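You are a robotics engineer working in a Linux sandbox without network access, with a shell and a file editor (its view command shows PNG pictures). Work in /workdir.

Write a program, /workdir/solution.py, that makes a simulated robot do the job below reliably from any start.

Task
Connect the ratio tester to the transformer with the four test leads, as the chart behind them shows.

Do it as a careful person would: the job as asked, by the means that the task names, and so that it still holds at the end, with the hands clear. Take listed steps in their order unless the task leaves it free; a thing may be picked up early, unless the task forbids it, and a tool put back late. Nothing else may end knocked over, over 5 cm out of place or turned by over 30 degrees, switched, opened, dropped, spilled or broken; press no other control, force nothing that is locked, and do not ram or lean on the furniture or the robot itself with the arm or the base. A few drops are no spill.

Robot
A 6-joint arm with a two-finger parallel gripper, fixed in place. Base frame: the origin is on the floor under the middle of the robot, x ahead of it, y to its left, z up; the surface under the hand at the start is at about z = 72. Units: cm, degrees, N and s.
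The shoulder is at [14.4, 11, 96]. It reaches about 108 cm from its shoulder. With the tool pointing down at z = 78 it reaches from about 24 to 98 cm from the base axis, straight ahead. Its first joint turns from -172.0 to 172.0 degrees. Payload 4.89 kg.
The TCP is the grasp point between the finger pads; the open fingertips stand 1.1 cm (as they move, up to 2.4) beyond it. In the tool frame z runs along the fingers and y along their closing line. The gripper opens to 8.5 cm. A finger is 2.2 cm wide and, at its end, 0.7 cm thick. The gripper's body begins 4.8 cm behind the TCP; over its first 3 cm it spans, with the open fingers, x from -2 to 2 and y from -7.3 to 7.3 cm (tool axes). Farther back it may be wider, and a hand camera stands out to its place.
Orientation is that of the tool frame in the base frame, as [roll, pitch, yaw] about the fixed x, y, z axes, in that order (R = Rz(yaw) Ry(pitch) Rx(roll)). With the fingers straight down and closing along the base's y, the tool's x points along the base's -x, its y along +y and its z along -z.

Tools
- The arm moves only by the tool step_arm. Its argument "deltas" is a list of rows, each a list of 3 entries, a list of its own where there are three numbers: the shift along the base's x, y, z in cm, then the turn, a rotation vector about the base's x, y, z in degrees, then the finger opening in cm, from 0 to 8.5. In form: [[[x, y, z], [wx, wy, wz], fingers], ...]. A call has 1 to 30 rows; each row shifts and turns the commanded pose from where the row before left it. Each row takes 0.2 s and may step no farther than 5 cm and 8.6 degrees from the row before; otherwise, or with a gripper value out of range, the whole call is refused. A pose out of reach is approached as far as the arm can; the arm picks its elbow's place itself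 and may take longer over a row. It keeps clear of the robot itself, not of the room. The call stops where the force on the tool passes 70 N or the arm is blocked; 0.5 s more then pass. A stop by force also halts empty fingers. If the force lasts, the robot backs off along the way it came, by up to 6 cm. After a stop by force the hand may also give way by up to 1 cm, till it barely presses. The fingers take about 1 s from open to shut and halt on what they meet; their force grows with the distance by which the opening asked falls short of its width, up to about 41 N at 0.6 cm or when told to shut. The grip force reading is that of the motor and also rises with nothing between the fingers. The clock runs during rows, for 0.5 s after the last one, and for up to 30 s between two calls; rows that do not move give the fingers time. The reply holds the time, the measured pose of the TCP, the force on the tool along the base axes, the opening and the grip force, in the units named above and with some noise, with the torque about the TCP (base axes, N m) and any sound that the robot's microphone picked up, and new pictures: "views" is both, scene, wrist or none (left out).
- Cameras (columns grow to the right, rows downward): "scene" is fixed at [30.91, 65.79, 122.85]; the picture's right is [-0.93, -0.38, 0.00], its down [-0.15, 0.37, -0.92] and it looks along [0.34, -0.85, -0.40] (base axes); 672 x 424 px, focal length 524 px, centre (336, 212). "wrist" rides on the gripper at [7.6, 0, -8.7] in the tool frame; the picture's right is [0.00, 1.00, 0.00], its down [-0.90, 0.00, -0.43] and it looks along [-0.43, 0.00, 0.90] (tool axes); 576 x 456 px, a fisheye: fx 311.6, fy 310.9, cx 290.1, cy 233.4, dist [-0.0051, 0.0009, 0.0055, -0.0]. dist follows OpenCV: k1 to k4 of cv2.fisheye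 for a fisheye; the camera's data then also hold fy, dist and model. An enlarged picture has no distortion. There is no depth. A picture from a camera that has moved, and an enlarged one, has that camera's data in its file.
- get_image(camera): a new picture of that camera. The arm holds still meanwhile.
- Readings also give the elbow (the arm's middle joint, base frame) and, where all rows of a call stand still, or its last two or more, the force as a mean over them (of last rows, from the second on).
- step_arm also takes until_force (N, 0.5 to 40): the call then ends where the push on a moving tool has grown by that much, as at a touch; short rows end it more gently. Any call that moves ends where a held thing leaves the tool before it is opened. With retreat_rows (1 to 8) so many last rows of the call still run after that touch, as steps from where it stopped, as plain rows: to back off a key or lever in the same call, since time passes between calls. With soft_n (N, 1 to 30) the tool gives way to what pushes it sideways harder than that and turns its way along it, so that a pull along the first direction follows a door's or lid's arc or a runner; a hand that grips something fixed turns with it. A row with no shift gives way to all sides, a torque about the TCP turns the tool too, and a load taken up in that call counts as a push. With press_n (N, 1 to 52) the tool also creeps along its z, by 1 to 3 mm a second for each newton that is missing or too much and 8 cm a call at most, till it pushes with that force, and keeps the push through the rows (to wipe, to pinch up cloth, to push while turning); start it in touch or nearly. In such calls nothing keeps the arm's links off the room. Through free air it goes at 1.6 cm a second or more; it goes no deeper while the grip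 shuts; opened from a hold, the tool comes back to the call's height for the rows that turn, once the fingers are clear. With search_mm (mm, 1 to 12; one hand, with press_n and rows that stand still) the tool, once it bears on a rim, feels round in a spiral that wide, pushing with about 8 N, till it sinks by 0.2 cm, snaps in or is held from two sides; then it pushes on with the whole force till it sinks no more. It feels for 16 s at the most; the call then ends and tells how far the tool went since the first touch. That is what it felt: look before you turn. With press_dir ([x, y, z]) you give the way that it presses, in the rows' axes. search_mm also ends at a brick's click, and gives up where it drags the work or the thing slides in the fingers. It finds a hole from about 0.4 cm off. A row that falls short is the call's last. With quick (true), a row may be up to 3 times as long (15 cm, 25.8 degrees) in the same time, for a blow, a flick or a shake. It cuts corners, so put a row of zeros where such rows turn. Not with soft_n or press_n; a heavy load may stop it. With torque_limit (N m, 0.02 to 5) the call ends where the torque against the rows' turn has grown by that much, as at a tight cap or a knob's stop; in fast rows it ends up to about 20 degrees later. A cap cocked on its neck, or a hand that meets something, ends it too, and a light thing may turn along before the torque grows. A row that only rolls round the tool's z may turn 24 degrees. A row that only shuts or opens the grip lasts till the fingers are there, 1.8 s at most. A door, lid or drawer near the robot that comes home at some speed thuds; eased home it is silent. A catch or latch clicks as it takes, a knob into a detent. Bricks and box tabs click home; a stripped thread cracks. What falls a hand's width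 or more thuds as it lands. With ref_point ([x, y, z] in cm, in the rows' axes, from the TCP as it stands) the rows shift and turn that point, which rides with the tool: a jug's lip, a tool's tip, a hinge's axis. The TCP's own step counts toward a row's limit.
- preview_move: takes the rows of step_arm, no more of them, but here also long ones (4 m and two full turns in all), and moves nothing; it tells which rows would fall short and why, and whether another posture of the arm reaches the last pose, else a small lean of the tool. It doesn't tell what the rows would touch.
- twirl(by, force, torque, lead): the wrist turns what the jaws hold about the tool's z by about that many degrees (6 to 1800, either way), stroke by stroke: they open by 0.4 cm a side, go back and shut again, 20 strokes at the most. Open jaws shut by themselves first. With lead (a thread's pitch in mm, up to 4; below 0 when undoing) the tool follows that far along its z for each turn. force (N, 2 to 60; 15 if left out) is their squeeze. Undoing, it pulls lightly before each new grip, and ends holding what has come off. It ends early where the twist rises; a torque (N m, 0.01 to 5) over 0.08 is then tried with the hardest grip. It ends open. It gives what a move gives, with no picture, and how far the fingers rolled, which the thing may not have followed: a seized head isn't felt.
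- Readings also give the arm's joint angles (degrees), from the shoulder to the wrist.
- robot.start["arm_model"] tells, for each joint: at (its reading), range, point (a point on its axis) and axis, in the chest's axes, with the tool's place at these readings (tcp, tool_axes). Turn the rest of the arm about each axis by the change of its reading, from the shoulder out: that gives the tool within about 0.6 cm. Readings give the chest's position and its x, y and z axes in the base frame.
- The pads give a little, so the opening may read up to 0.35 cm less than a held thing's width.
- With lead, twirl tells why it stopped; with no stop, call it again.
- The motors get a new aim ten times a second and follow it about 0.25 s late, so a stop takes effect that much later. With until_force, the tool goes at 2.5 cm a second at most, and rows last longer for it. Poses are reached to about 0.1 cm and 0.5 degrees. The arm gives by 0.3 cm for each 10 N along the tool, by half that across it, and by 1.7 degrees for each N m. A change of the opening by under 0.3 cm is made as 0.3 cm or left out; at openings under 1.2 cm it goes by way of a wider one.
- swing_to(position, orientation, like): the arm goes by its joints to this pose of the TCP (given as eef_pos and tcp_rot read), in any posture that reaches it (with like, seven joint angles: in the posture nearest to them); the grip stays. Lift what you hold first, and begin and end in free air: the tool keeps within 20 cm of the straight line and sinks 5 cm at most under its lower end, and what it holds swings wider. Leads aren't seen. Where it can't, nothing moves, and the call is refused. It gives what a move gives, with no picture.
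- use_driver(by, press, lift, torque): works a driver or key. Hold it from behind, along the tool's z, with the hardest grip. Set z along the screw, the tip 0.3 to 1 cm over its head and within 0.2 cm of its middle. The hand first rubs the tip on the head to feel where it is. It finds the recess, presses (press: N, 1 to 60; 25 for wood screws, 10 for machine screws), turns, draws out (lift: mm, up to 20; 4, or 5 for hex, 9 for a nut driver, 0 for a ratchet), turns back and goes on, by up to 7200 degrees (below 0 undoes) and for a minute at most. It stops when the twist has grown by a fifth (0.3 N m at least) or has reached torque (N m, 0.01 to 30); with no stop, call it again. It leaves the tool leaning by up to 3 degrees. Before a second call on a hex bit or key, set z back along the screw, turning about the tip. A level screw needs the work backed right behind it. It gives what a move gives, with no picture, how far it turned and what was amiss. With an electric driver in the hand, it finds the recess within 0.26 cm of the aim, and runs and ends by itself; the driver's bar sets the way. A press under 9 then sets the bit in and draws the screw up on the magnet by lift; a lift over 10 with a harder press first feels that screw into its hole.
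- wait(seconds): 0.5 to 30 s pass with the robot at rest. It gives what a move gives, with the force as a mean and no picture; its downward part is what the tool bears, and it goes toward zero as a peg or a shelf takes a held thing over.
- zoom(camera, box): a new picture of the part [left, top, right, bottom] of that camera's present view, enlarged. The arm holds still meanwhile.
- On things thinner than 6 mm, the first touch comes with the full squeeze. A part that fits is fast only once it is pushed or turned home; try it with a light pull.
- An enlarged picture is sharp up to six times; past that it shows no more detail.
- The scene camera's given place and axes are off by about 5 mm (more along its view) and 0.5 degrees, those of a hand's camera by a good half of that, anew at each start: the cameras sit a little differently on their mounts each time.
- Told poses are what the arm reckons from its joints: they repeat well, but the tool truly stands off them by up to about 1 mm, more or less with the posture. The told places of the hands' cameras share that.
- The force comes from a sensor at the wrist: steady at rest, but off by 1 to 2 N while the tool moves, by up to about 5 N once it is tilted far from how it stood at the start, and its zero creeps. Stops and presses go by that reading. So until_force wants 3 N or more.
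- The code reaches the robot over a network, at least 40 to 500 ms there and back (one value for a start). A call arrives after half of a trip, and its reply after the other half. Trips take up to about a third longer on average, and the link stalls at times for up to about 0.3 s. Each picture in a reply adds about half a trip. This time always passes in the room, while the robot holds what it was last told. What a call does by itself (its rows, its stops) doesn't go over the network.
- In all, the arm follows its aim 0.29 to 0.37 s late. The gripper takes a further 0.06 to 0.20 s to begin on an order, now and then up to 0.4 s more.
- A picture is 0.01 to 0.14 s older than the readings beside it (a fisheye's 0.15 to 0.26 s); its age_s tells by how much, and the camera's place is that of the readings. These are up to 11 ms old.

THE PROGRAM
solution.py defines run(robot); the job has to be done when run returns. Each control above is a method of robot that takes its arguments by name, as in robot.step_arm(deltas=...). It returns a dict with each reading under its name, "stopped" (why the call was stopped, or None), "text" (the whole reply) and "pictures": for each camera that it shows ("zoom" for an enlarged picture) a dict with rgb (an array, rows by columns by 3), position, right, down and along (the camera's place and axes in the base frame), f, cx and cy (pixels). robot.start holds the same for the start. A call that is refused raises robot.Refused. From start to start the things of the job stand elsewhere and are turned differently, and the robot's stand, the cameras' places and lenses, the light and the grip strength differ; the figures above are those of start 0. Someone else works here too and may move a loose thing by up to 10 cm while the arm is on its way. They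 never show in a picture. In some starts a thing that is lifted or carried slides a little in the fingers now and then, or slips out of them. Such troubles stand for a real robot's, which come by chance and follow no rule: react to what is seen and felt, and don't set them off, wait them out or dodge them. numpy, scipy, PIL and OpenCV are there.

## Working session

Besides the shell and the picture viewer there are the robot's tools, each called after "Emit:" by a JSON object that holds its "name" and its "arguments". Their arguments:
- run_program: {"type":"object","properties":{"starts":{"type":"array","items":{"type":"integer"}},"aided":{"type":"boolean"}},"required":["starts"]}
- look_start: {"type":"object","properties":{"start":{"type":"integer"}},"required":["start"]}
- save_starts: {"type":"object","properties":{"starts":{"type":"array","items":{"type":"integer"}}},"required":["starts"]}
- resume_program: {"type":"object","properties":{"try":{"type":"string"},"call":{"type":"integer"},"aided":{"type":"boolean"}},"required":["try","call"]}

Start 0 reads:
clock: 0.0
eef_pos: [52.76, -18.92, 104.94]
tcp_rot: [-180.0, -0.1, -180.0]
contact_force: [0.0, 0.0, 0.0]
wrist_torque: [0.0, 0.0, 0.0]
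width: 8.51
finger_force: 0.1
joint angles: [-37.4, 0.8, 0.0, 102.9, 103.7, 90.1, -37.4]
elbow: [6.9, 0.22, 138.5]
chest position: [-0.0, -0.0, 96.0]
chest axes: [[1.0, -0.0002, 0.0], [0.0002, 1.0, 0.0], [0.0, 0.0, 1.0]]
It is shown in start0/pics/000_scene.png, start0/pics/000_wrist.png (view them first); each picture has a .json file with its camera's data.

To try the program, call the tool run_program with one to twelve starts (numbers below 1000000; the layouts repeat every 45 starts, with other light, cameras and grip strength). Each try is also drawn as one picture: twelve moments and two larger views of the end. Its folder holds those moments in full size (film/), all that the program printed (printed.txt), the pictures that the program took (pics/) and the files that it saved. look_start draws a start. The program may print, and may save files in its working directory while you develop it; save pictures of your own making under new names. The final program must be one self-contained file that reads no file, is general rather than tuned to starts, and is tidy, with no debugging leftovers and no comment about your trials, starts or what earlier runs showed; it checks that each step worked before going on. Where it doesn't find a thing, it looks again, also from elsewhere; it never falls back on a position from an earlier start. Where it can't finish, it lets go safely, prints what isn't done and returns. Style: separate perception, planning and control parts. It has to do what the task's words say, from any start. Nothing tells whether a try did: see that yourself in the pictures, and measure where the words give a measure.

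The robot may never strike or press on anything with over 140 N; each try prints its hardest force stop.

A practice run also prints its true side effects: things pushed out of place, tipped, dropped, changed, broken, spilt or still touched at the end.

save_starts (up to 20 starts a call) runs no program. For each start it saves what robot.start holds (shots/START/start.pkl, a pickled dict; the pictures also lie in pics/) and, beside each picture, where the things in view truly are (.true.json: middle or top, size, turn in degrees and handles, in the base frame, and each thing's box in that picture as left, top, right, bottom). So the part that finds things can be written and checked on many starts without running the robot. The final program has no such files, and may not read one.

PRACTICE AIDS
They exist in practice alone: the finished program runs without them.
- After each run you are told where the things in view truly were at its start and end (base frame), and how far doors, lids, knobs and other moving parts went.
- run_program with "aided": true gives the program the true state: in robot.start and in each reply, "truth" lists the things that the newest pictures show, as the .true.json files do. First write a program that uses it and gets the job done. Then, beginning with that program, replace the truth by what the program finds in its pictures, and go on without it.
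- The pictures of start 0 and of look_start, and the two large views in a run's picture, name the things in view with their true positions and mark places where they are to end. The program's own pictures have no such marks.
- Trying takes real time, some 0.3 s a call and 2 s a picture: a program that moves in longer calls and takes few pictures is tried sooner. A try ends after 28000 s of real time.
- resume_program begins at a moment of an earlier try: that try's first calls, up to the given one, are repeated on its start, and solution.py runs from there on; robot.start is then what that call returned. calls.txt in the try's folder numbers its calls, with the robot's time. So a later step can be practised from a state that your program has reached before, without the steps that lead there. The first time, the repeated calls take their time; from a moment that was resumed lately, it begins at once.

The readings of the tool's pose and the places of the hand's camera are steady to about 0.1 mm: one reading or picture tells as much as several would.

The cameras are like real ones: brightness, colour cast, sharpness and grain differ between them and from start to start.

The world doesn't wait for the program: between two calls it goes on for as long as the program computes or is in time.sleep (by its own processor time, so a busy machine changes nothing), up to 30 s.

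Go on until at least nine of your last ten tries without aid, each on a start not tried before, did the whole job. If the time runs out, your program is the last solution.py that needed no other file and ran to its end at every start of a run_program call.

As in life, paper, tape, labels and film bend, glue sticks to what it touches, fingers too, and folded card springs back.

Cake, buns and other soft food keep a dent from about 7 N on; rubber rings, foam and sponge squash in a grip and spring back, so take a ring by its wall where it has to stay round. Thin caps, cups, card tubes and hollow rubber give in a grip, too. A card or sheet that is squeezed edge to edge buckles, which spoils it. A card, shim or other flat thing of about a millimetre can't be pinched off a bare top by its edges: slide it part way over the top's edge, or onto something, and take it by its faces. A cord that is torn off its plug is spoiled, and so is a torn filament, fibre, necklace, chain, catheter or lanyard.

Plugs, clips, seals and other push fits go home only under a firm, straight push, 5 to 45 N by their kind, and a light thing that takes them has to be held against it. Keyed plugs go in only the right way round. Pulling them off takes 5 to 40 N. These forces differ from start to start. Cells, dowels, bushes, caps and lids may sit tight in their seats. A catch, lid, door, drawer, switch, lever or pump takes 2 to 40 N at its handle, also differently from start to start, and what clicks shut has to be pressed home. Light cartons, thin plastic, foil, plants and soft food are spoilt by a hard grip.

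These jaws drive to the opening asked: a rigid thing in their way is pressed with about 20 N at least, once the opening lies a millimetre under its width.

```bash
cd /workdir; ls -laR . | head -50; cat start0/pics/*.json; nproc; free -g; python3 -c "import cv2, scipy, numpy; print(cv2.__version__, scipy.__version__, numpy.__version__)"; pip list 2>/dev/null
```

```text
.:
total 16
drwxr-xr-x  4 agent agent 4096 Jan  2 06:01 .
drwxr-xr-x 22 root  root  4096 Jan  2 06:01 ..
drwxr-xr-x  2 agent agent 4096 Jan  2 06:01 pics
drwxr-xr-x  3 agent agent 4096 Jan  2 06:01 start0

./pics:
total 8
drwxr-xr-x 2 agent agent 4096 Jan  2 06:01 .
drwxr-xr-x 4 agent agent 4096 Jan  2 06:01 ..

./start0:
total 12
drwxr-xr-x 3 agent agent 4096 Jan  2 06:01 .
drwxr-xr-x 4 agent agent 4096 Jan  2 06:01 ..
drwxr-xr-x 2 agent agent 4096 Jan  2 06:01 pics

./start0/pics:
total 796
drwxr-xr-x 2 agent agent   4096 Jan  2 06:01 .
drwxr-xr-x 3 agent agent   4096 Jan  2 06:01 ..
-rw-r--r-- 1 agent agent    196 Jan  1  1970 000_scene.json
-rw-r--r-- 1 agent agent 428717 Jan  1  1970 000_scene.png
-rw-r--r-- 1 agent agent    269 Jan  1  1970 000_wrist.json
-rw-r--r-- 1 agent agent 366481 Jan  1  1970 000_wrist.png
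{"position": [30.91, 65.79, 122.85], "right": [-0.9264, -0.3765, 0.0], "down": [-0.1519, 0.3738, -0.915], "along": [0.3445, -0.8477, -0.4035], "f": 524.4, "cx": 336.0, "cy": 212.0, "age_s": 0.091}{"position": [45.06, -18.95, 113.67], "right": [-0.0013, 1.0, -0.001], "down": [0.9034, 0.0017, 0.4288], "along": [0.4288, -0.0003, -0.9034], "f": 311.6, "cx": 290.1, "cy": 233.4, "fy": 310.9, "dist": [-0.0051, 0.0009, 0.0055, -0.0], "model": "fisheye", "age_s": 0.186}2
               total        used        free      shared  buff/cache   available
Mem:               3           0           3           0           0           3
Swap:              0           0           0
4.12.0 1.16.1 2.3.5
```

View /workdir/start0/pics/000_scene.png

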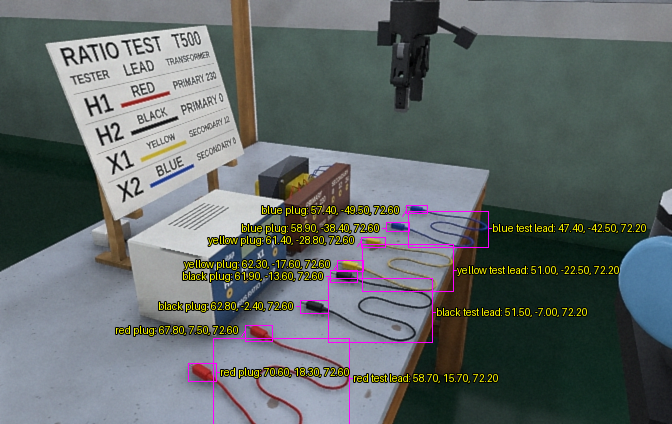

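View /workdir/start0/pics/000_wrist.png

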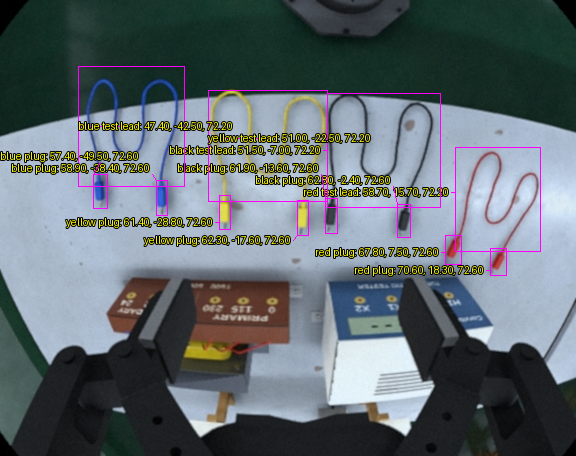

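Emit:
{"name": "save_starts", "arguments": {"starts": [0,1,2,3,4,5,6,7,8,9,10,11,12,13,14,15,16,17,18,19]}}

```text
shots/0: start.pkl, pics/000_scene.true.json, pics/000_wrist.true.json
shots/1: start.pkl, pics/000_scene.true.json, pics/000_wrist.true.json
shots/2: start.pkl, pics/000_scene.true.json, pics/000_wrist.true.json
shots/3: start.pkl, pics/000_scene.true.json, pics/000_wrist.true.json
shots/4: start.pkl, pics/000_scene.true.json, pics/000_wrist.true.json
shots/5: start.pkl, pics/000_scene.true.json, pics/000_wrist.true.json
shots/6: start.pkl, pics/000_scene.true.json, pics/000_wrist.true.json
shots/7: start.pkl, pics/000_scene.true.json, pics/000_wrist.true.json
shots/8: start.pkl, pics/000_scene.true.json, pics/000_wrist.true.json
shots/9: start.pkl, pics/000_scene.true.json, pics/000_wrist.true.json
shots/10: start.pkl, pics/000_scene.true.json, pics/000_wrist.true.json
shots/11: start.pkl, pics/000_scene.true.json, pics/000_wrist.true.json
shots/12: start.pkl, pics/000_scene.true.json, pics/000_wrist.true.json
shots/13: start.pkl, pics/000_scene.true.json, pics/000_wrist.true.json
shots/14: start.pkl, pics/000_scene.true.json, pics/000_wrist.true.json
shots/15: start.pkl, pics/000_scene.true.json, pics/000_wrist.true.json
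shots/16: start.pkl, pics/000_scene.true.json, pics/000_wrist.true.json
shots/17: start.pkl, pics/000_scene.true.json, pics/000_wrist.true.json
shots/18: start.pkl, pics/000_scene.true.json, pics/000_wrist.true.json
shots/19: start.pkl, pics/000_scene.true.json, pics/000_wrist.true.json
```

Emit:
{"name": "look_start", "arguments": {"start": 1}}

```text
clock: 0.0
eef_pos: [32.54, -39.06, 102.66]
tcp_rot: [180.0, 0.0, 180.0]
contact_force: [0.0, 0.0, 0.0]
wrist_torque: [0.0, 0.0, 0.0]
width: 8.52
finger_force: 0.1
joint angles: [-72.3, -2.9, 0.0, 110.1, 107.1, 90.0, -72.3]
elbow: [6.0, 2.29, 138.41]
chest position: [-0.02, -0.01, 96.01]
chest axes: [[1.0, 0.0, 0.0], [0.0, 1.0, 0.0], [0.0, 0.0, 1.0]]
pictures: runs/002_start1/pics/000_scene.png, runs/002_start1/pics/000_wrist.png
```

```bash
cd /workdir; ls -R shots/0; cat shots/0/pics/*.true.json; python3 -c "
import pickle
d=pickle.load(open('shots/0/start.pkl','rb'))
for k,v in d.items():
    if k=='pictures':
        for c,p in v.items(): print(c,{a:(b if a!='rgb' else b.shape) for a,b in p.items()})
    else: print(k,repr(v))
"
```

```text
shots/0:
pics
start.pkl

shots/0/pics:
000_scene.json
000_scene.png
000_scene.true.json
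000_wrist.json
000_wrist.png
000_wrist.true.json
{"time_s": 0.0, "things": [{"name": "red test lead", "centre": [58.7, 15.7, 72.2], "corners": [[68.2, 19.0, 72.6], [54.7, 23.3, 72.2], [51.5, 10.9, 72.2], [65.4, 8.1, 72.6]], "top_z": 72.6, "box": [213, 338, 349, 424]}, {"name": "red plug", "centre": [70.6, 18.3, 72.6], "size": [1.3, 1.3, 5.4], "yaw": -105.0, "tilt": 90, "foot_top_z": [72.0, 73.3], "box": [188, 363, 216, 381]}, {"name": "red plug", "centre": [67.8, 7.5, 72.6], "size": [1.3, 1.3, 5.4], "yaw": -105.0, "tilt": 90, "foot_top_z": [72.0, 73.3], "box": [245, 325, 272, 341]}, {"name": "black test lead", "centre": [51.5, -7.0, 72.2], "corners": [[60.3, -2.2, 72.6], [46.2, -0.2, 72.2], [45.5, -13.1, 72.2], [59.5, -13.4, 72.6]], "top_z": 72.6, "box": [328, 278, 432, 342]}, {"name": "black plug", "centre": [62.8, -2.4, 72.6], "size": [1.3, 1.3, 5.4], "yaw": -94.0, "tilt": 90, "foot_top_z": [72.0, 73.3], "box": [300, 300, 328, 313]}, {"name": "black plug", "centre": [61.9, -13.6, 72.6], "size": [1.3, 1.3, 5.4], "yaw": -94.0, "tilt": 90, "foot_top_z": [72.0, 73.3], "box": [330, 270, 357, 282]}, {"name": "yellow test lead", "centre": [51.0, -22.5, 72.2], "corners": [[59.8, -17.5, 72.6], [46.2, -15.7, 72.2], [45.1, -28.6, 72.2], [58.9, -28.6, 72.6]], "top_z": 72.6, "box": [362, 244, 453, 291]}, {"name": "yellow plug", "centre": [62.3, -17.6, 72.6], "size": [1.3, 1.3, 5.4], "yaw": -94.0, "tilt": 90, "foot_top_z": [72.0, 73.3], "box": [337, 260, 363, 271]}, {"name": "yellow plug", "centre": [61.4, -28.8, 72.6], "size": [1.3, 1.3, 5.4], "yaw": -94.0, "tilt": 90, "foot_top_z": [72.0, 73.3], "box": [361, 237, 385, 247]}, {"name": "blue test lead", "centre": [47.4, -42.5, 72.2], "corners": [[56.4, -38.1, 72.6], [43.0, -35.4, 72.2], [40.6, -47.7, 72.0], [54.9, -49.2, 72.6]], "top_z":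 72.6, "box": [408, 211, 488, 247]}, {"name": "blue plug", "centre": [58.9, -38.4, 72.6], "size": [1.3, 1.3, 5.4], "yaw": -98.0, "tilt": 90, "foot_top_z": [72.0, 73.3], "box": [386, 222, 409, 231]}, {"name": "blue plug", "centre": [57.4, -49.5, 72.6], "size": [1.3, 1.3, 5.4], "yaw": -98.0, "tilt": 90, "foot_top_z": [72.0, 73.3], "box": [406, 205, 427, 213]}]}{"time_s": 0.0, "things": [{"name": "red test lead", "centre": [58.7, 15.7, 72.2], "corners": [[68.2, 19.0, 72.6], [54.7, 23.3, 72.2], [51.5, 10.9, 72.2], [65.4, 8.1, 72.6]], "top_z": 72.6, "box": [455, 147, 540, 251]}, {"name": "red plug", "centre": [70.6, 18.3, 72.6], "size": [1.3, 1.3, 5.4], "yaw": -105.0, "tilt": 90, "foot_top_z": [72.0, 73.3], "box": [490, 248, 506, 275]}, {"name": "red plug", "centre": [67.8, 7.5, 72.6], "size": [1.3, 1.3, 5.4], "yaw": -105.0, "tilt": 90, "foot_top_z": [72.0, 73.3], "box": [445, 235, 461, 264]}, {"name": "black test lead", "centre": [51.5, -7.0, 72.2], "corners": [[60.3, -2.2, 72.6], [46.2, -0.2, 72.2], [45.5, -13.1, 72.2], [59.5, -13.4, 72.6]], "top_z": 72.6, "box": [327, 93, 440, 207]}, {"name": "black plug", "centre": [62.8, -2.4, 72.6], "size": [1.3, 1.3, 5.4], "yaw": -94.0, "tilt": 90, "foot_top_z": [72.0, 73.3], "box": [397, 204, 410, 237]}, {"name": "black plug", "centre": [61.9, -13.6, 72.6], "size": [1.3, 1.3, 5.4], "yaw": -94.0, "tilt": 90, "foot_top_z": [72.0, 73.3], "box": [325, 198, 337, 233]}, {"name": "yellow test lead", "centre": [51.0, -22.5, 72.2], "corners": [[59.8, -17.5, 72.6], [46.2, -15.7, 72.2], [45.1, -28.6, 72.2], [58.9, -28.6, 72.6]], "top_z": 72.6, "box": [208, 90, 327, 201]}, {"name": "yellow plug", "centre": [62.3, -17.6, 72.6], "size": [1.3, 1.3, 5.4], "yaw": -94.0, "tilt": 90, "foot_top_z": [72.0, 73.3], "box": [297, 200, 308, 235]}, {"name": "yellow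 plug", "centre": [61.4, -28.8, 72.6], "size": [1.3, 1.3, 5.4], "yaw": -94.0, "tilt": 90, "foot_top_z": [72.0, 73.3], "box": [219, 195, 230, 229]}, {"name": "blue test lead", "centre": [47.4, -42.5, 72.2], "corners": [[56.4, -38.1, 72.6], [43.0, -35.4, 72.2], [40.6, -47.7, 72.0], [54.9, -49.2, 72.6]], "top_z": 72.6, "box": [78, 66, 184, 186]}, {"name": "blue plug", "centre": [58.9, -38.4, 72.6], "size": [1.3, 1.3, 5.4], "yaw": -98.0, "tilt": 90, "foot_top_z": [72.0, 73.3], "box": [156, 180, 167, 215]}, {"name": "blue plug", "centre": [57.4, -49.5, 72.6], "size": [1.3, 1.3, 5.4], "yaw": -98.0, "tilt": 90, "foot_top_z": [72.0, 73.3], "box": [93, 174, 107, 208]}]}stopped None
text 'clock: 0.0\neef_pos: [52.76, -18.92, 104.94]\ntcp_rot: [-180.0, -0.1, -180.0]\ncontact_force: [0.0, 0.0, 0.0]\nwrist_torque: [0.0, 0.0, 0.0]\nwidth: 8.51\nfinger_force: 0.1\njoint angles: [-37.4, 0.8, 0.0, 102.9, 103.7, 90.1, -37.4]\nelbow: [6.9, 0.22, 138.5]\nchest position: [-0.0, -0.0, 96.0]\nchest axes: [[1.0, -0.0002, 0.0], [0.0002, 1.0, 0.0], [0.0, 0.0, 1.0]]'
clock 0.0
eef_pos [52.76, -18.92, 104.94]
tcp_rot [-180.0, -0.1, -180.0]
contact_force [0.0, 0.0, 0.0]
wrist_torque [0.0, 0.0, 0.0]
width 8.51
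finger_force 0.1
joint angles [-37.4, 0.8, 0.0, 102.9, 103.7, 90.1, -37.4]
elbow [6.9, 0.22, 138.5]
chest position [-0.0, -0.0, 96.0]
chest axes [[1.0, -0.0002, 0.0], [0.0002, 1.0, 0.0], [0.0, 0.0, 1.0]]
scene {'position': array([ 30.91,  65.79, 122.85]), 'right': array([-0.9264, -0.3765,  0.    ]), 'down': array([-0.1519,  0.3738, -0.915 ]), 'along': array([ 0.3445, -0.8477, -0.4035]), 'f': 524.4, 'cx': 336.0, 'cy': 212.0, 'age_s': 0.091, 'rgb': (424, 672, 3)}
wrist {'position': array([ 45.06, -18.95, 113.67]), 'right': array([-0.0013,  1.    , -0.001 ]), 'down': array([0.9034, 0.0017, 0.4288]), 'along': array([ 4.288e-01, -3.000e-04, -9.034e-01]), 'f': 311.6, 'cx': 290.1, 'cy': 233.4, 'fy': 310.9, 'dist': array([-0.0051,  0.0009,  0.0055, -0.    ]), 'model': 'fisheye', 'age_s': 0.186, 'rgb': (456, 576, 3)}
arm_model {'at': [-37.39, 0.81, 0.0, 102.95, 103.66, 90.06, -37.44], 'range': [[-170.0, 170.0], [-95.0, 112.0], [0.0, 0.0], [2.0, 164.0], [-66.0, 273.0], [-170.0, 170.0], [-175.0, 175.0]], 'point': [[6.0, 0.0, 0.0], [14.38, 10.96, 0.0], [14.38, 10.96, 0.0], [6.9, 0.19, 42.5], [37.15, -22.93, 33.17], [44.87, -12.84, 33.17], [52.79, -18.91, 23.16]], 'axis': [[0.0, 0.0, 1.0], [0.6072, 0.7945, 0.0], [0.0, 0.0, 0.0], [0.6072, 0.7945, 0.0], [-0.6072, -0.7945, 0.0], [-0.7945, 0.6072, 0.0016], [-0.0019, 0.0002, -1.0]], 'slides': [False, False, False, False, False, False, False], 'tcp': [52.77, -18.91, 8.95], 'tool_axes': [[-1.0, -0.0009, 0.0019], [-0.0009, 1.0, 0.0002], [-0.0019, 0.0002, -1.0]]}
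```

Emit:
{"name": "save_starts", "arguments": {"starts": [20,21,22,23,24,25,26,27,28,29,30,31,32,33,34,35,36,37,38,39]}}

```text
shots/20: start.pkl, pics/000_scene.true.json, pics/000_wrist.true.json
shots/21: start.pkl, pics/000_scene.true.json, pics/000_wrist.true.json
shots/22: start.pkl, pics/000_scene.true.json, pics/000_wrist.true.json
shots/23: start.pkl, pics/000_scene.true.json, pics/000_wrist.true.json
shots/24: start.pkl, pics/000_scene.true.json, pics/000_wrist.true.json
shots/25: start.pkl, pics/000_scene.true.json, pics/000_wrist.true.json
shots/26: start.pkl, pics/000_scene.true.json, pics/000_wrist.true.json
shots/27: start.pkl, pics/000_scene.true.json, pics/000_wrist.true.json
shots/28: start.pkl, pics/000_scene.true.json, pics/000_wrist.true.json
shots/29: start.pkl, pics/000_scene.true.json, pics/000_wrist.true.json
shots/30: start.pkl, pics/000_scene.true.json, pics/000_wrist.true.json
shots/31: start.pkl, pics/000_scene.true.json, pics/000_wrist.true.json
shots/32: start.pkl, pics/000_scene.true.json, pics/000_wrist.true.json
shots/33: start.pkl, pics/000_scene.true.json, pics/000_wrist.true.json
shots/34: start.pkl, pics/000_scene.true.json, pics/000_wrist.true.json
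shots/35: start.pkl, pics/000_scene.true.json, pics/000_wrist.true.json
shots/36: start.pkl, pics/000_scene.true.json, pics/000_wrist.true.json
shots/37: start.pkl, pics/000_scene.true.json, pics/000_wrist.true.json
shots/38: start.pkl, pics/000_scene.true.json, pics/000_wrist.true.json
shots/39: start.pkl, pics/000_scene.true.json, pics/000_wrist.true.json
```

Emit:
{"name": "save_starts", "arguments": {"starts": [40,41,42,43,44,45,46,47,48,49]}}

```text
shots/40: start.pkl, pics/000_scene.true.json, pics/000_wrist.true.json
shots/41: start.pkl, pics/000_scene.true.json, pics/000_wrist.true.json
shots/42: start.pkl, pics/000_scene.true.json, pics/000_wrist.true.json
shots/43: start.pkl, pics/000_scene.true.json, pics/000_wrist.true.json
shots/44: start.pkl, pics/000_scene.true.json, pics/000_wrist.true.json
shots/45: start.pkl, pics/000_scene.true.json, pics/000_wrist.true.json
shots/46: start.pkl, pics/000_scene.true.json, pics/000_wrist.true.json
shots/47: start.pkl, pics/000_scene.true.json, pics/000_wrist.true.json
shots/48: start.pkl, pics/000_scene.true.json, pics/000_wrist.true.json
shots/49: start.pkl, pics/000_scene.true.json, pics/000_wrist.true.json
```

```bash
cd /workdir; mkdir -p dev/out; cat > dev/mont.py <<'E'
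import pickle,sys,numpy as np,cv2
def load(s): return pickle.load(open(f'/workdir/shots/{s}/start.pkl','rb'))
for cam in ('scene','wrist'):
  for k in range(5):
    ims=[]
    for s in range(9*k,9*k+9):
        im=load(s)['pictures'][cam]['rgb'][:,:,::-1].copy()
        cv2.putText(im,str(s),(5,25),0,0.9,(0,255,255),2)
        ims.append(im)
    cv2.imwrite(f'dev/out/m_{cam}{k}.png',np.vstack([np.hstack(ims[3*i:3*i+3]) for i in range(3)]))
for s in range(50):
    d=load(s); p=d['pictures']['scene']
    print(s,d['eef_pos'],d['tcp_rot'],p['position'],p['along'],p['f'],d['pictures']['wrist']['f'],d['chest position'])
E
python3 dev/mont.py
```

```text
0 [52.76, -18.92, 104.94] [-180.0, -0.1, -180.0] [ 30.91  65.79 122.85] [ 0.3445 -0.8477 -0.4035] 524.4 311.6 [-0.0, -0.0, 96.0]
1 [32.54, -39.06, 102.66] [180.0, 0.0, 180.0] [ 31.3   37.55 139.64] [ 0.3625 -0.7462 -0.5583] 560.0 311.6 [-0.02, -0.01, 96.01]
2 [55.49, -30.57, 110.61] [-180.0, 0.0, -180.0] [ 25.17  49.57 145.58] [ 0.3813 -0.6817 -0.6244] 486.6 311.6 [-0.01, 0.0, 96.0]
3 [56.28, -3.07, 106.42] [180.0, 0.0, -180.0] [  25.23 -112.83  113.19] [ 0.3115  0.8944 -0.3211] 490.4 311.6 [-0.01, -0.01, 96.01]
4 [43.24, -47.62, 103.12] [-180.0, 0.0, -180.0] [  6.24  58.83 116.8 ] [ 0.5704 -0.7525 -0.3293] 541.3 311.6 [0.0, 0.0, 96.0]
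5 [51.82, 21.41, 102.9] [-180.0, 0.0, 179.9] [ 31.43 -99.99 109.39] [ 0.3632  0.8946 -0.2604] 543.3 311.6 [-0.01, 0.02, 96.01]
6 [32.09, -44.75, 112.53] [180.0, 0.0, 180.0] [ 39.33  69.14 128.32] [ 0.2531 -0.847  -0.4674] 517.8 311.6 [-0.02, 0.0, 96.0]
7 [55.75, 5.76, 104.98] [-180.0, 0.0, 180.0] [ 29.63  62.28 123.75] [ 0.3106 -0.8537 -0.418 ] 517.6 311.6 [-0.0, -0.02, 96.0]
8 [50.33, -14.44, 104.16] [-180.0, 0.0, 180.0] [ 25.93  57.48 122.65] [ 0.3557 -0.8431 -0.4033] 527.5 311.6 [-0.01, 0.02, 96.0]
9 [44.23, -40.07, 108.41] [179.9, -0.1, -180.0] [  32.7  -114.14  115.  ] [ 0.3328  0.8832 -0.3306] 498.9 311.6 [-0.0, 0.0, 96.01]
10 [55.36, 11.09, 112.72] [-180.0, 0.0, 180.0] [  27.06 -108.7   120.73] [ 0.4071  0.8452 -0.3464] 562.1 311.6 [-0.0, 0.01, 95.99]
11 [30.28, -38.29, 102.17] [-180.0, -0.1, 179.9] [  31.66 -117.08  111.62] [ 0.3525  0.8899 -0.2895] 523.2 311.6 [-0.0, 0.0, 96.01]
12 [53.34, 17.24, 104.84] [-180.0, 0.0, 180.0] [   9.69 -146.72  201.04] [ 0.3157  0.6773 -0.6645] 582.5 311.6 [0.0, -0.03, 96.01]
13 [43.06, -36.04, 102.19] [180.0, 0.0, -180.0] [  45.03 -101.17  111.86] [ 0.1338  0.9443 -0.3007] 503.9 311.6 [0.01, 0.01, 95.99]
14 [42.51, -26.02, 106.4] [-180.0, 0.0, -179.9] [  47.18 -101.13  111.17] [ 0.1675  0.9431 -0.2873] 517.6 311.6 [0.01, 0.01, 96.01]
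15 [55.06, 23.61, 104.03] [180.0, 0.0, 179.9] [  22.18 -105.52  108.08] [ 0.3554  0.8969 -0.2633] 517.0 311.6 [0.01, -0.02, 95.99]
16 [28.54, -46.39, 108.93] [180.0, 0.0, -180.0] [  12.2  -108.37  109.72] [ 0.4023  0.8718 -0.2795] 512.6 311.6 [0.02, 0.01, 96.01]
17 [43.33, -47.49, 106.24] [180.0, 0.0, 180.0] [ 23.61  66.4  126.42] [ 0.3415 -0.8251 -0.4502] 519.8 311.6 [0.01, 0.01, 95.99]
18 [25.75, -38.2, 110.63] [179.9, 0.0, -179.9] [  39.32 -102.77  117.66] [ 0.2065  0.915  -0.3465] 511.9 311.6 [0.0, 0.01, 96.0]
19 [39.39, -31.53, 104.66] [-180.0, 0.0, -180.0] [ 35.31  41.38 141.94] [ 0.2651 -0.7593 -0.5942] 526.0 311.6 [0.0, 0.0, 95.98]
20 [45.09, -29.08, 105.88] [-179.9, -0.1, -180.0] [  35.53 -111.51  110.98] [ 0.313   0.9022 -0.2969] 500.0 311.6 [-0.01, -0.02, 95.98]
21 [38.79, -51.02, 106.19] [-180.0, 0.0, -180.0] [  33.17 -109.65  112.63] [ 0.2167  0.9281 -0.3027] 512.7 311.6 [0.0, 0.0, 96.0]
22 [35.24, -30.7, 111.98] [-180.0, 0.0, -180.0] [  24.73 -104.35  115.34] [ 0.37    0.8687 -0.3292] 506.4 311.6 [-0.0, 0.0, 96.01]
23 [30.41, -45.38, 109.5] [179.9, 0.0, 180.0] [  38.62 -107.78  116.66] [ 0.2142  0.9116 -0.351 ] 489.3 311.6 [-0.01, -0.0, 96.03]
24 [56.34, 1.55, 108.77] [-180.0, 0.1, -180.0] [  -8.81 -114.38  168.8 ] [ 0.4352  0.6524 -0.6205] 582.5 311.6 [0.02, 0.01, 96.03]
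25 [55.32, 13.69, 108.6] [-179.9, 0.0, 179.9] [ -2.25 -96.72 181.23] [ 0.382   0.5857 -0.7149] 575.5 311.6 [-0.01, 0.0, 96.01]
26 [35.17, -33.78, 107.91] [-180.0, 0.0, 180.0] [  44.41 -108.52  115.34] [ 0.204   0.9223 -0.3282] 509.9 311.6 [-0.0, -0.01, 96.0]
27 [36.2, -46.23, 108.39] [180.0, 0.0, 180.0] [ 28.93  26.63 169.49] [ 0.3408 -0.3946 -0.8533] 407.8 311.6 [0.01, 0.0, 95.99]
28 [63.9, 1.47, 108.37] [180.0, 0.0, 180.0] [  9.03  44.08 112.03] [ 0.5713 -0.7661 -0.2945] 509.9 311.6 [-0.01, 0.01, 95.99]
29 [56.07, 0.14, 102.8] [180.0, 0.1, 180.0] [ 17.63 -75.24 143.9 ] [ 0.4692  0.6419 -0.6065] 430.2 311.6 [0.0, 0.0, 95.99]
30 [22.48, -46.66, 109.89] [179.9, 0.0, -180.0] [  19.27 -101.46  123.9 ] [ 0.4162  0.8178 -0.3975] 506.7 311.6 [-0.01, -0.0, 96.0]
31 [55.84, 4.44, 103.22] [180.0, 0.0, -180.0] [  28.85 -117.3   119.47] [ 0.2146  0.9198 -0.3284] 581.4 311.6 [-0.01, -0.01, 95.99]
32 [55.73, 6.05, 102.52] [180.0, 0.0, 180.0] [  32.01 -108.33  119.32] [ 0.2225  0.9083 -0.3542] 521.1 311.6 [0.02, -0.0, 96.0]
33 [27.82, -47.63, 108.19] [180.0, 0.0, 180.0] [ 13.41  56.45 120.34] [ 0.5676 -0.7545 -0.3294] 582.5 311.6 [-0.01, 0.0, 96.01]
34 [52.7, -30.01, 105.4] [-179.9, -0.1, -179.8] [  46.79 -114.99  113.36] [ 0.1743  0.9401 -0.2929] 543.7 311.6 [0.0, -0.0, 96.01]
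35 [48.77, -35.57, 104.36] [-180.0, 0.0, -180.0] [ 11.85  58.35 126.51] [ 0.4827 -0.7617 -0.4322] 543.9 311.6 [-0.0, -0.0, 96.0]
36 [40.57, 17.47, 108.08] [180.0, 0.1, 180.0] [  48.05 -107.88  106.48] [ 0.155   0.9606 -0.2306] 551.1 311.6 [0.01, -0.0, 96.0]
37 [55.99, -5.65, 112.24] [179.6, 0.0, -179.7] [  35.96 -111.39  120.14] [ 0.1808  0.9085 -0.3768] 492.9 311.6 [-0.01, 0.01, 96.0]
38 [55.95, -3.3, 104.45] [180.0, 0.0, -180.0] [  27.71 -102.83  110.52] [ 0.2735  0.9254 -0.2623] 558.9 311.6 [-0.01, -0.0, 96.0]
39 [61.63, -18.91, 105.6] [179.9, 0.0, 179.8] [ 12.13 -99.73 185.78] [ 0.3547  0.575  -0.7372] 582.5 311.6 [-0.01, 0.02, 96.02]
40 [43.55, -27.51, 108.54] [-180.0, 0.0, -180.0] [ 10.33  60.02 118.11] [ 0.5129 -0.783  -0.352 ] 518.9 311.6 [0.02, 0.01, 96.0]
41 [55.97, 3.12, 102.22] [-179.8, 0.1, 179.5] [ 30.08  64.61 123.48] [ 0.2463 -0.8755 -0.4157] 522.6 311.6 [0.01, -0.01, 95.99]
42 [45.84, -37.58, 102.86] [180.0, 0.0, 180.0] [ 40.65 -99.19 112.5 ] [ 0.2489  0.9328 -0.2607] 582.5 311.6 [-0.0, -0.01, 96.0]
43 [53.27, -35.77, 104.21] [-180.0, 0.0, -180.0] [  31.22 -116.89  108.55] [ 0.3055  0.9172 -0.2557] 537.5 311.6 [0.01, 0.0, 96.0]
44 [47.89, -39.62, 110.57] [-180.0, 0.0, 179.9] [  29.19 -104.71  118.  ] [ 0.3315  0.8724 -0.3591] 493.7 311.6 [0.01, 0.02, 95.99]
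45 [46.28, -10.41, 109.11] [-179.9, 0.1, 179.9] [ 11.12  64.91 176.34] [ 0.3826 -0.6253 -0.6802] 582.5 311.6 [-0.01, -0.0, 96.0]
46 [31.06, -37.4, 110.89] [-180.0, 0.0, 180.0] [ 38.13  48.71 123.39] [ 0.2876 -0.8787 -0.3811] 582.5 311.6 [0.0, 0.01, 96.0]
47 [49.55, -30.44, 107.06] [-180.0, 0.0, -180.0] [  47.11 -106.84  107.97] [ 0.1676  0.9574 -0.235 ] 568.2 311.6 [0.0, 0.0, 96.01]
48 [30.56, -35.93, 108.55] [179.9, 0.0, 180.0] [ 22.09  52.27 122.68] [ 0.4351 -0.7942 -0.4241] 486.0 311.6 [0.0, -0.01, 96.01]
49 [55.02, 27.95, 108.1] [-180.0, 0.1, -180.0] [ 14.97 -62.69 158.26] [ 0.3887  0.5489 -0.74  ] 410.3 311.6 [0.02, -0.0, 96.01]
```

View /workdir/dev/out/m_scene0.png

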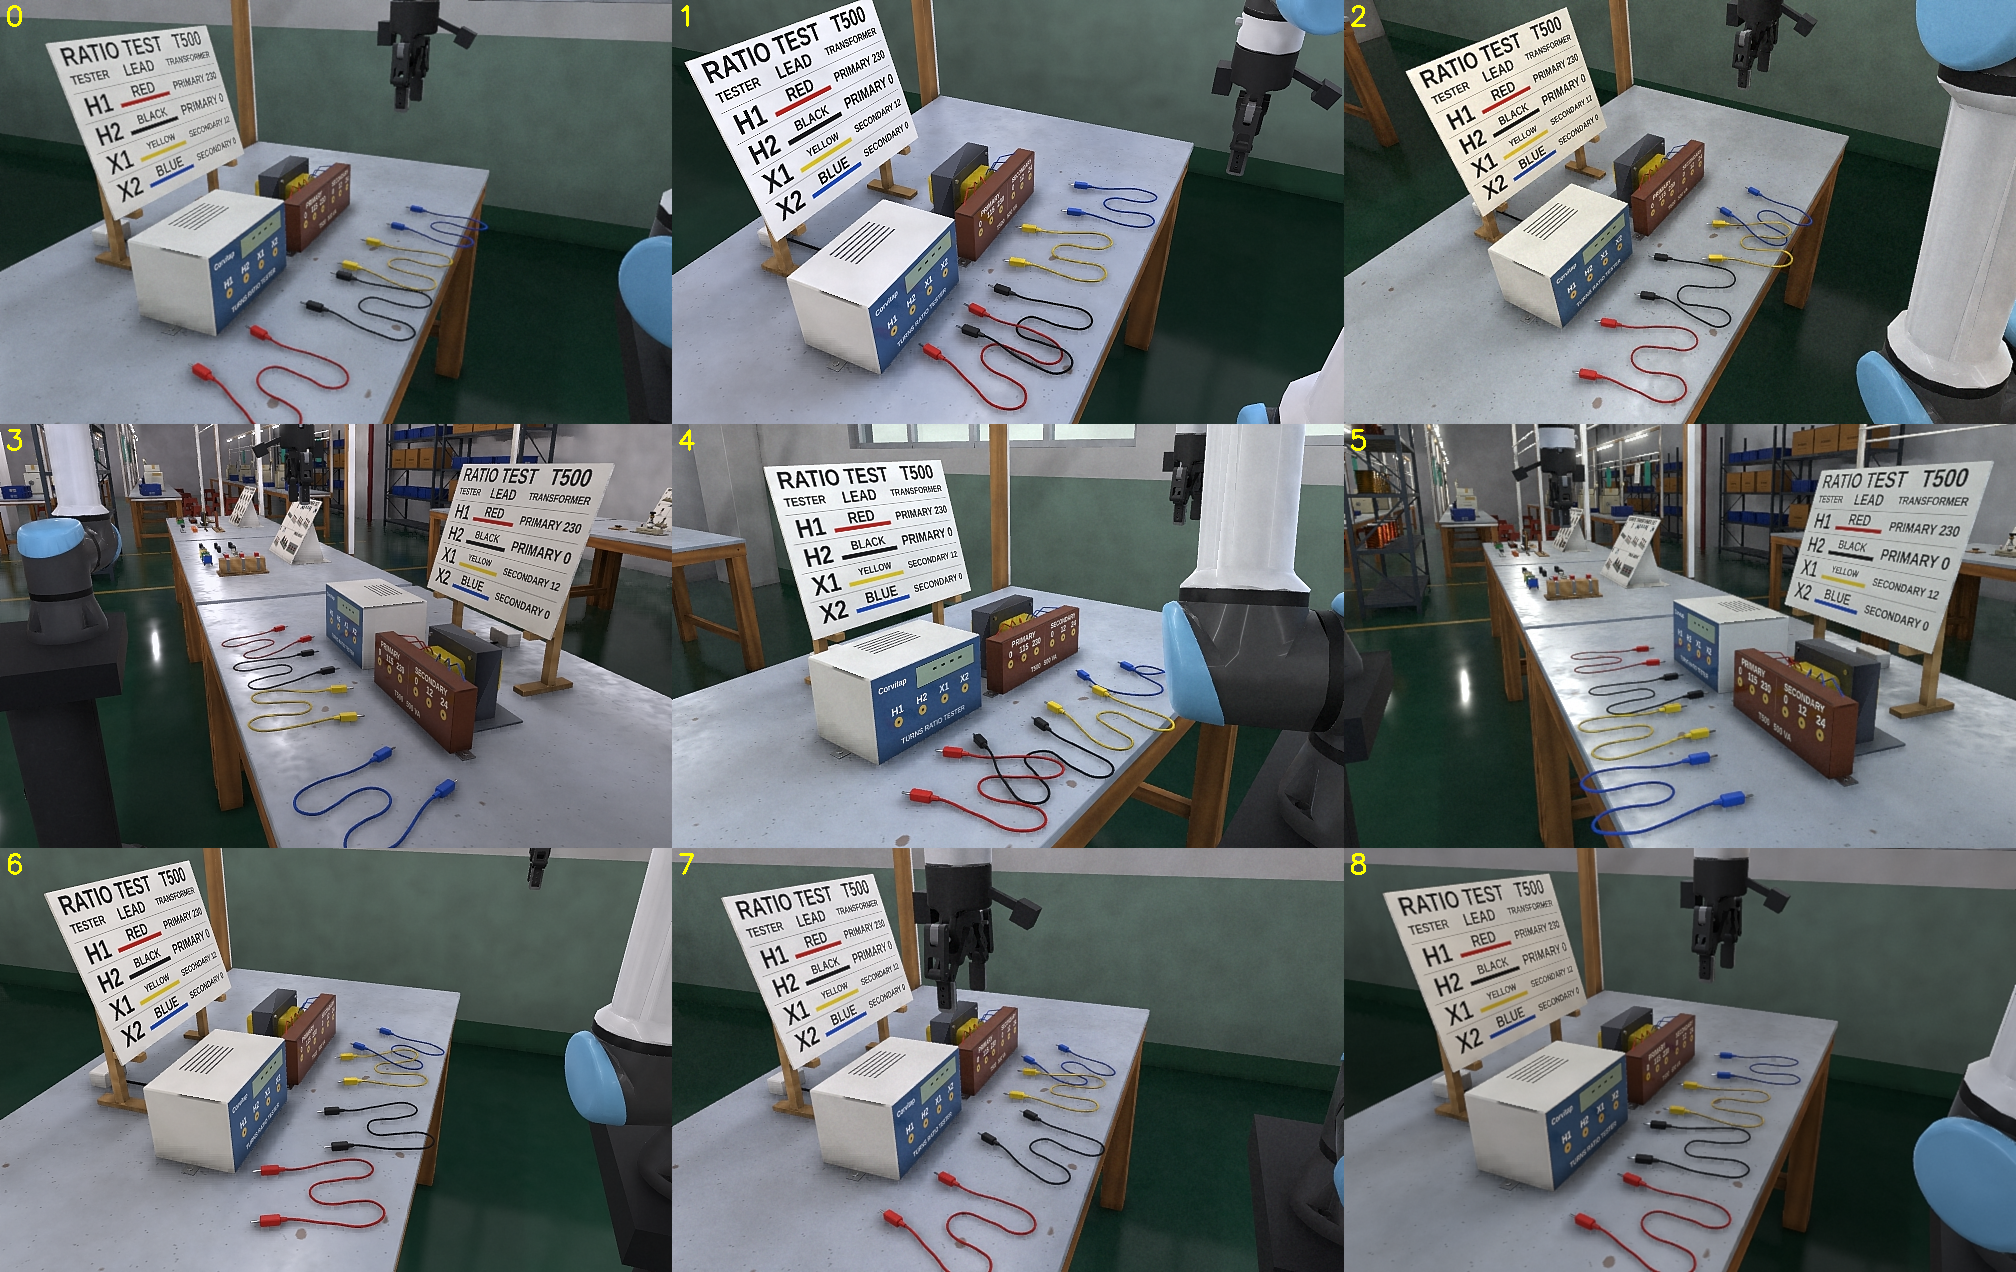

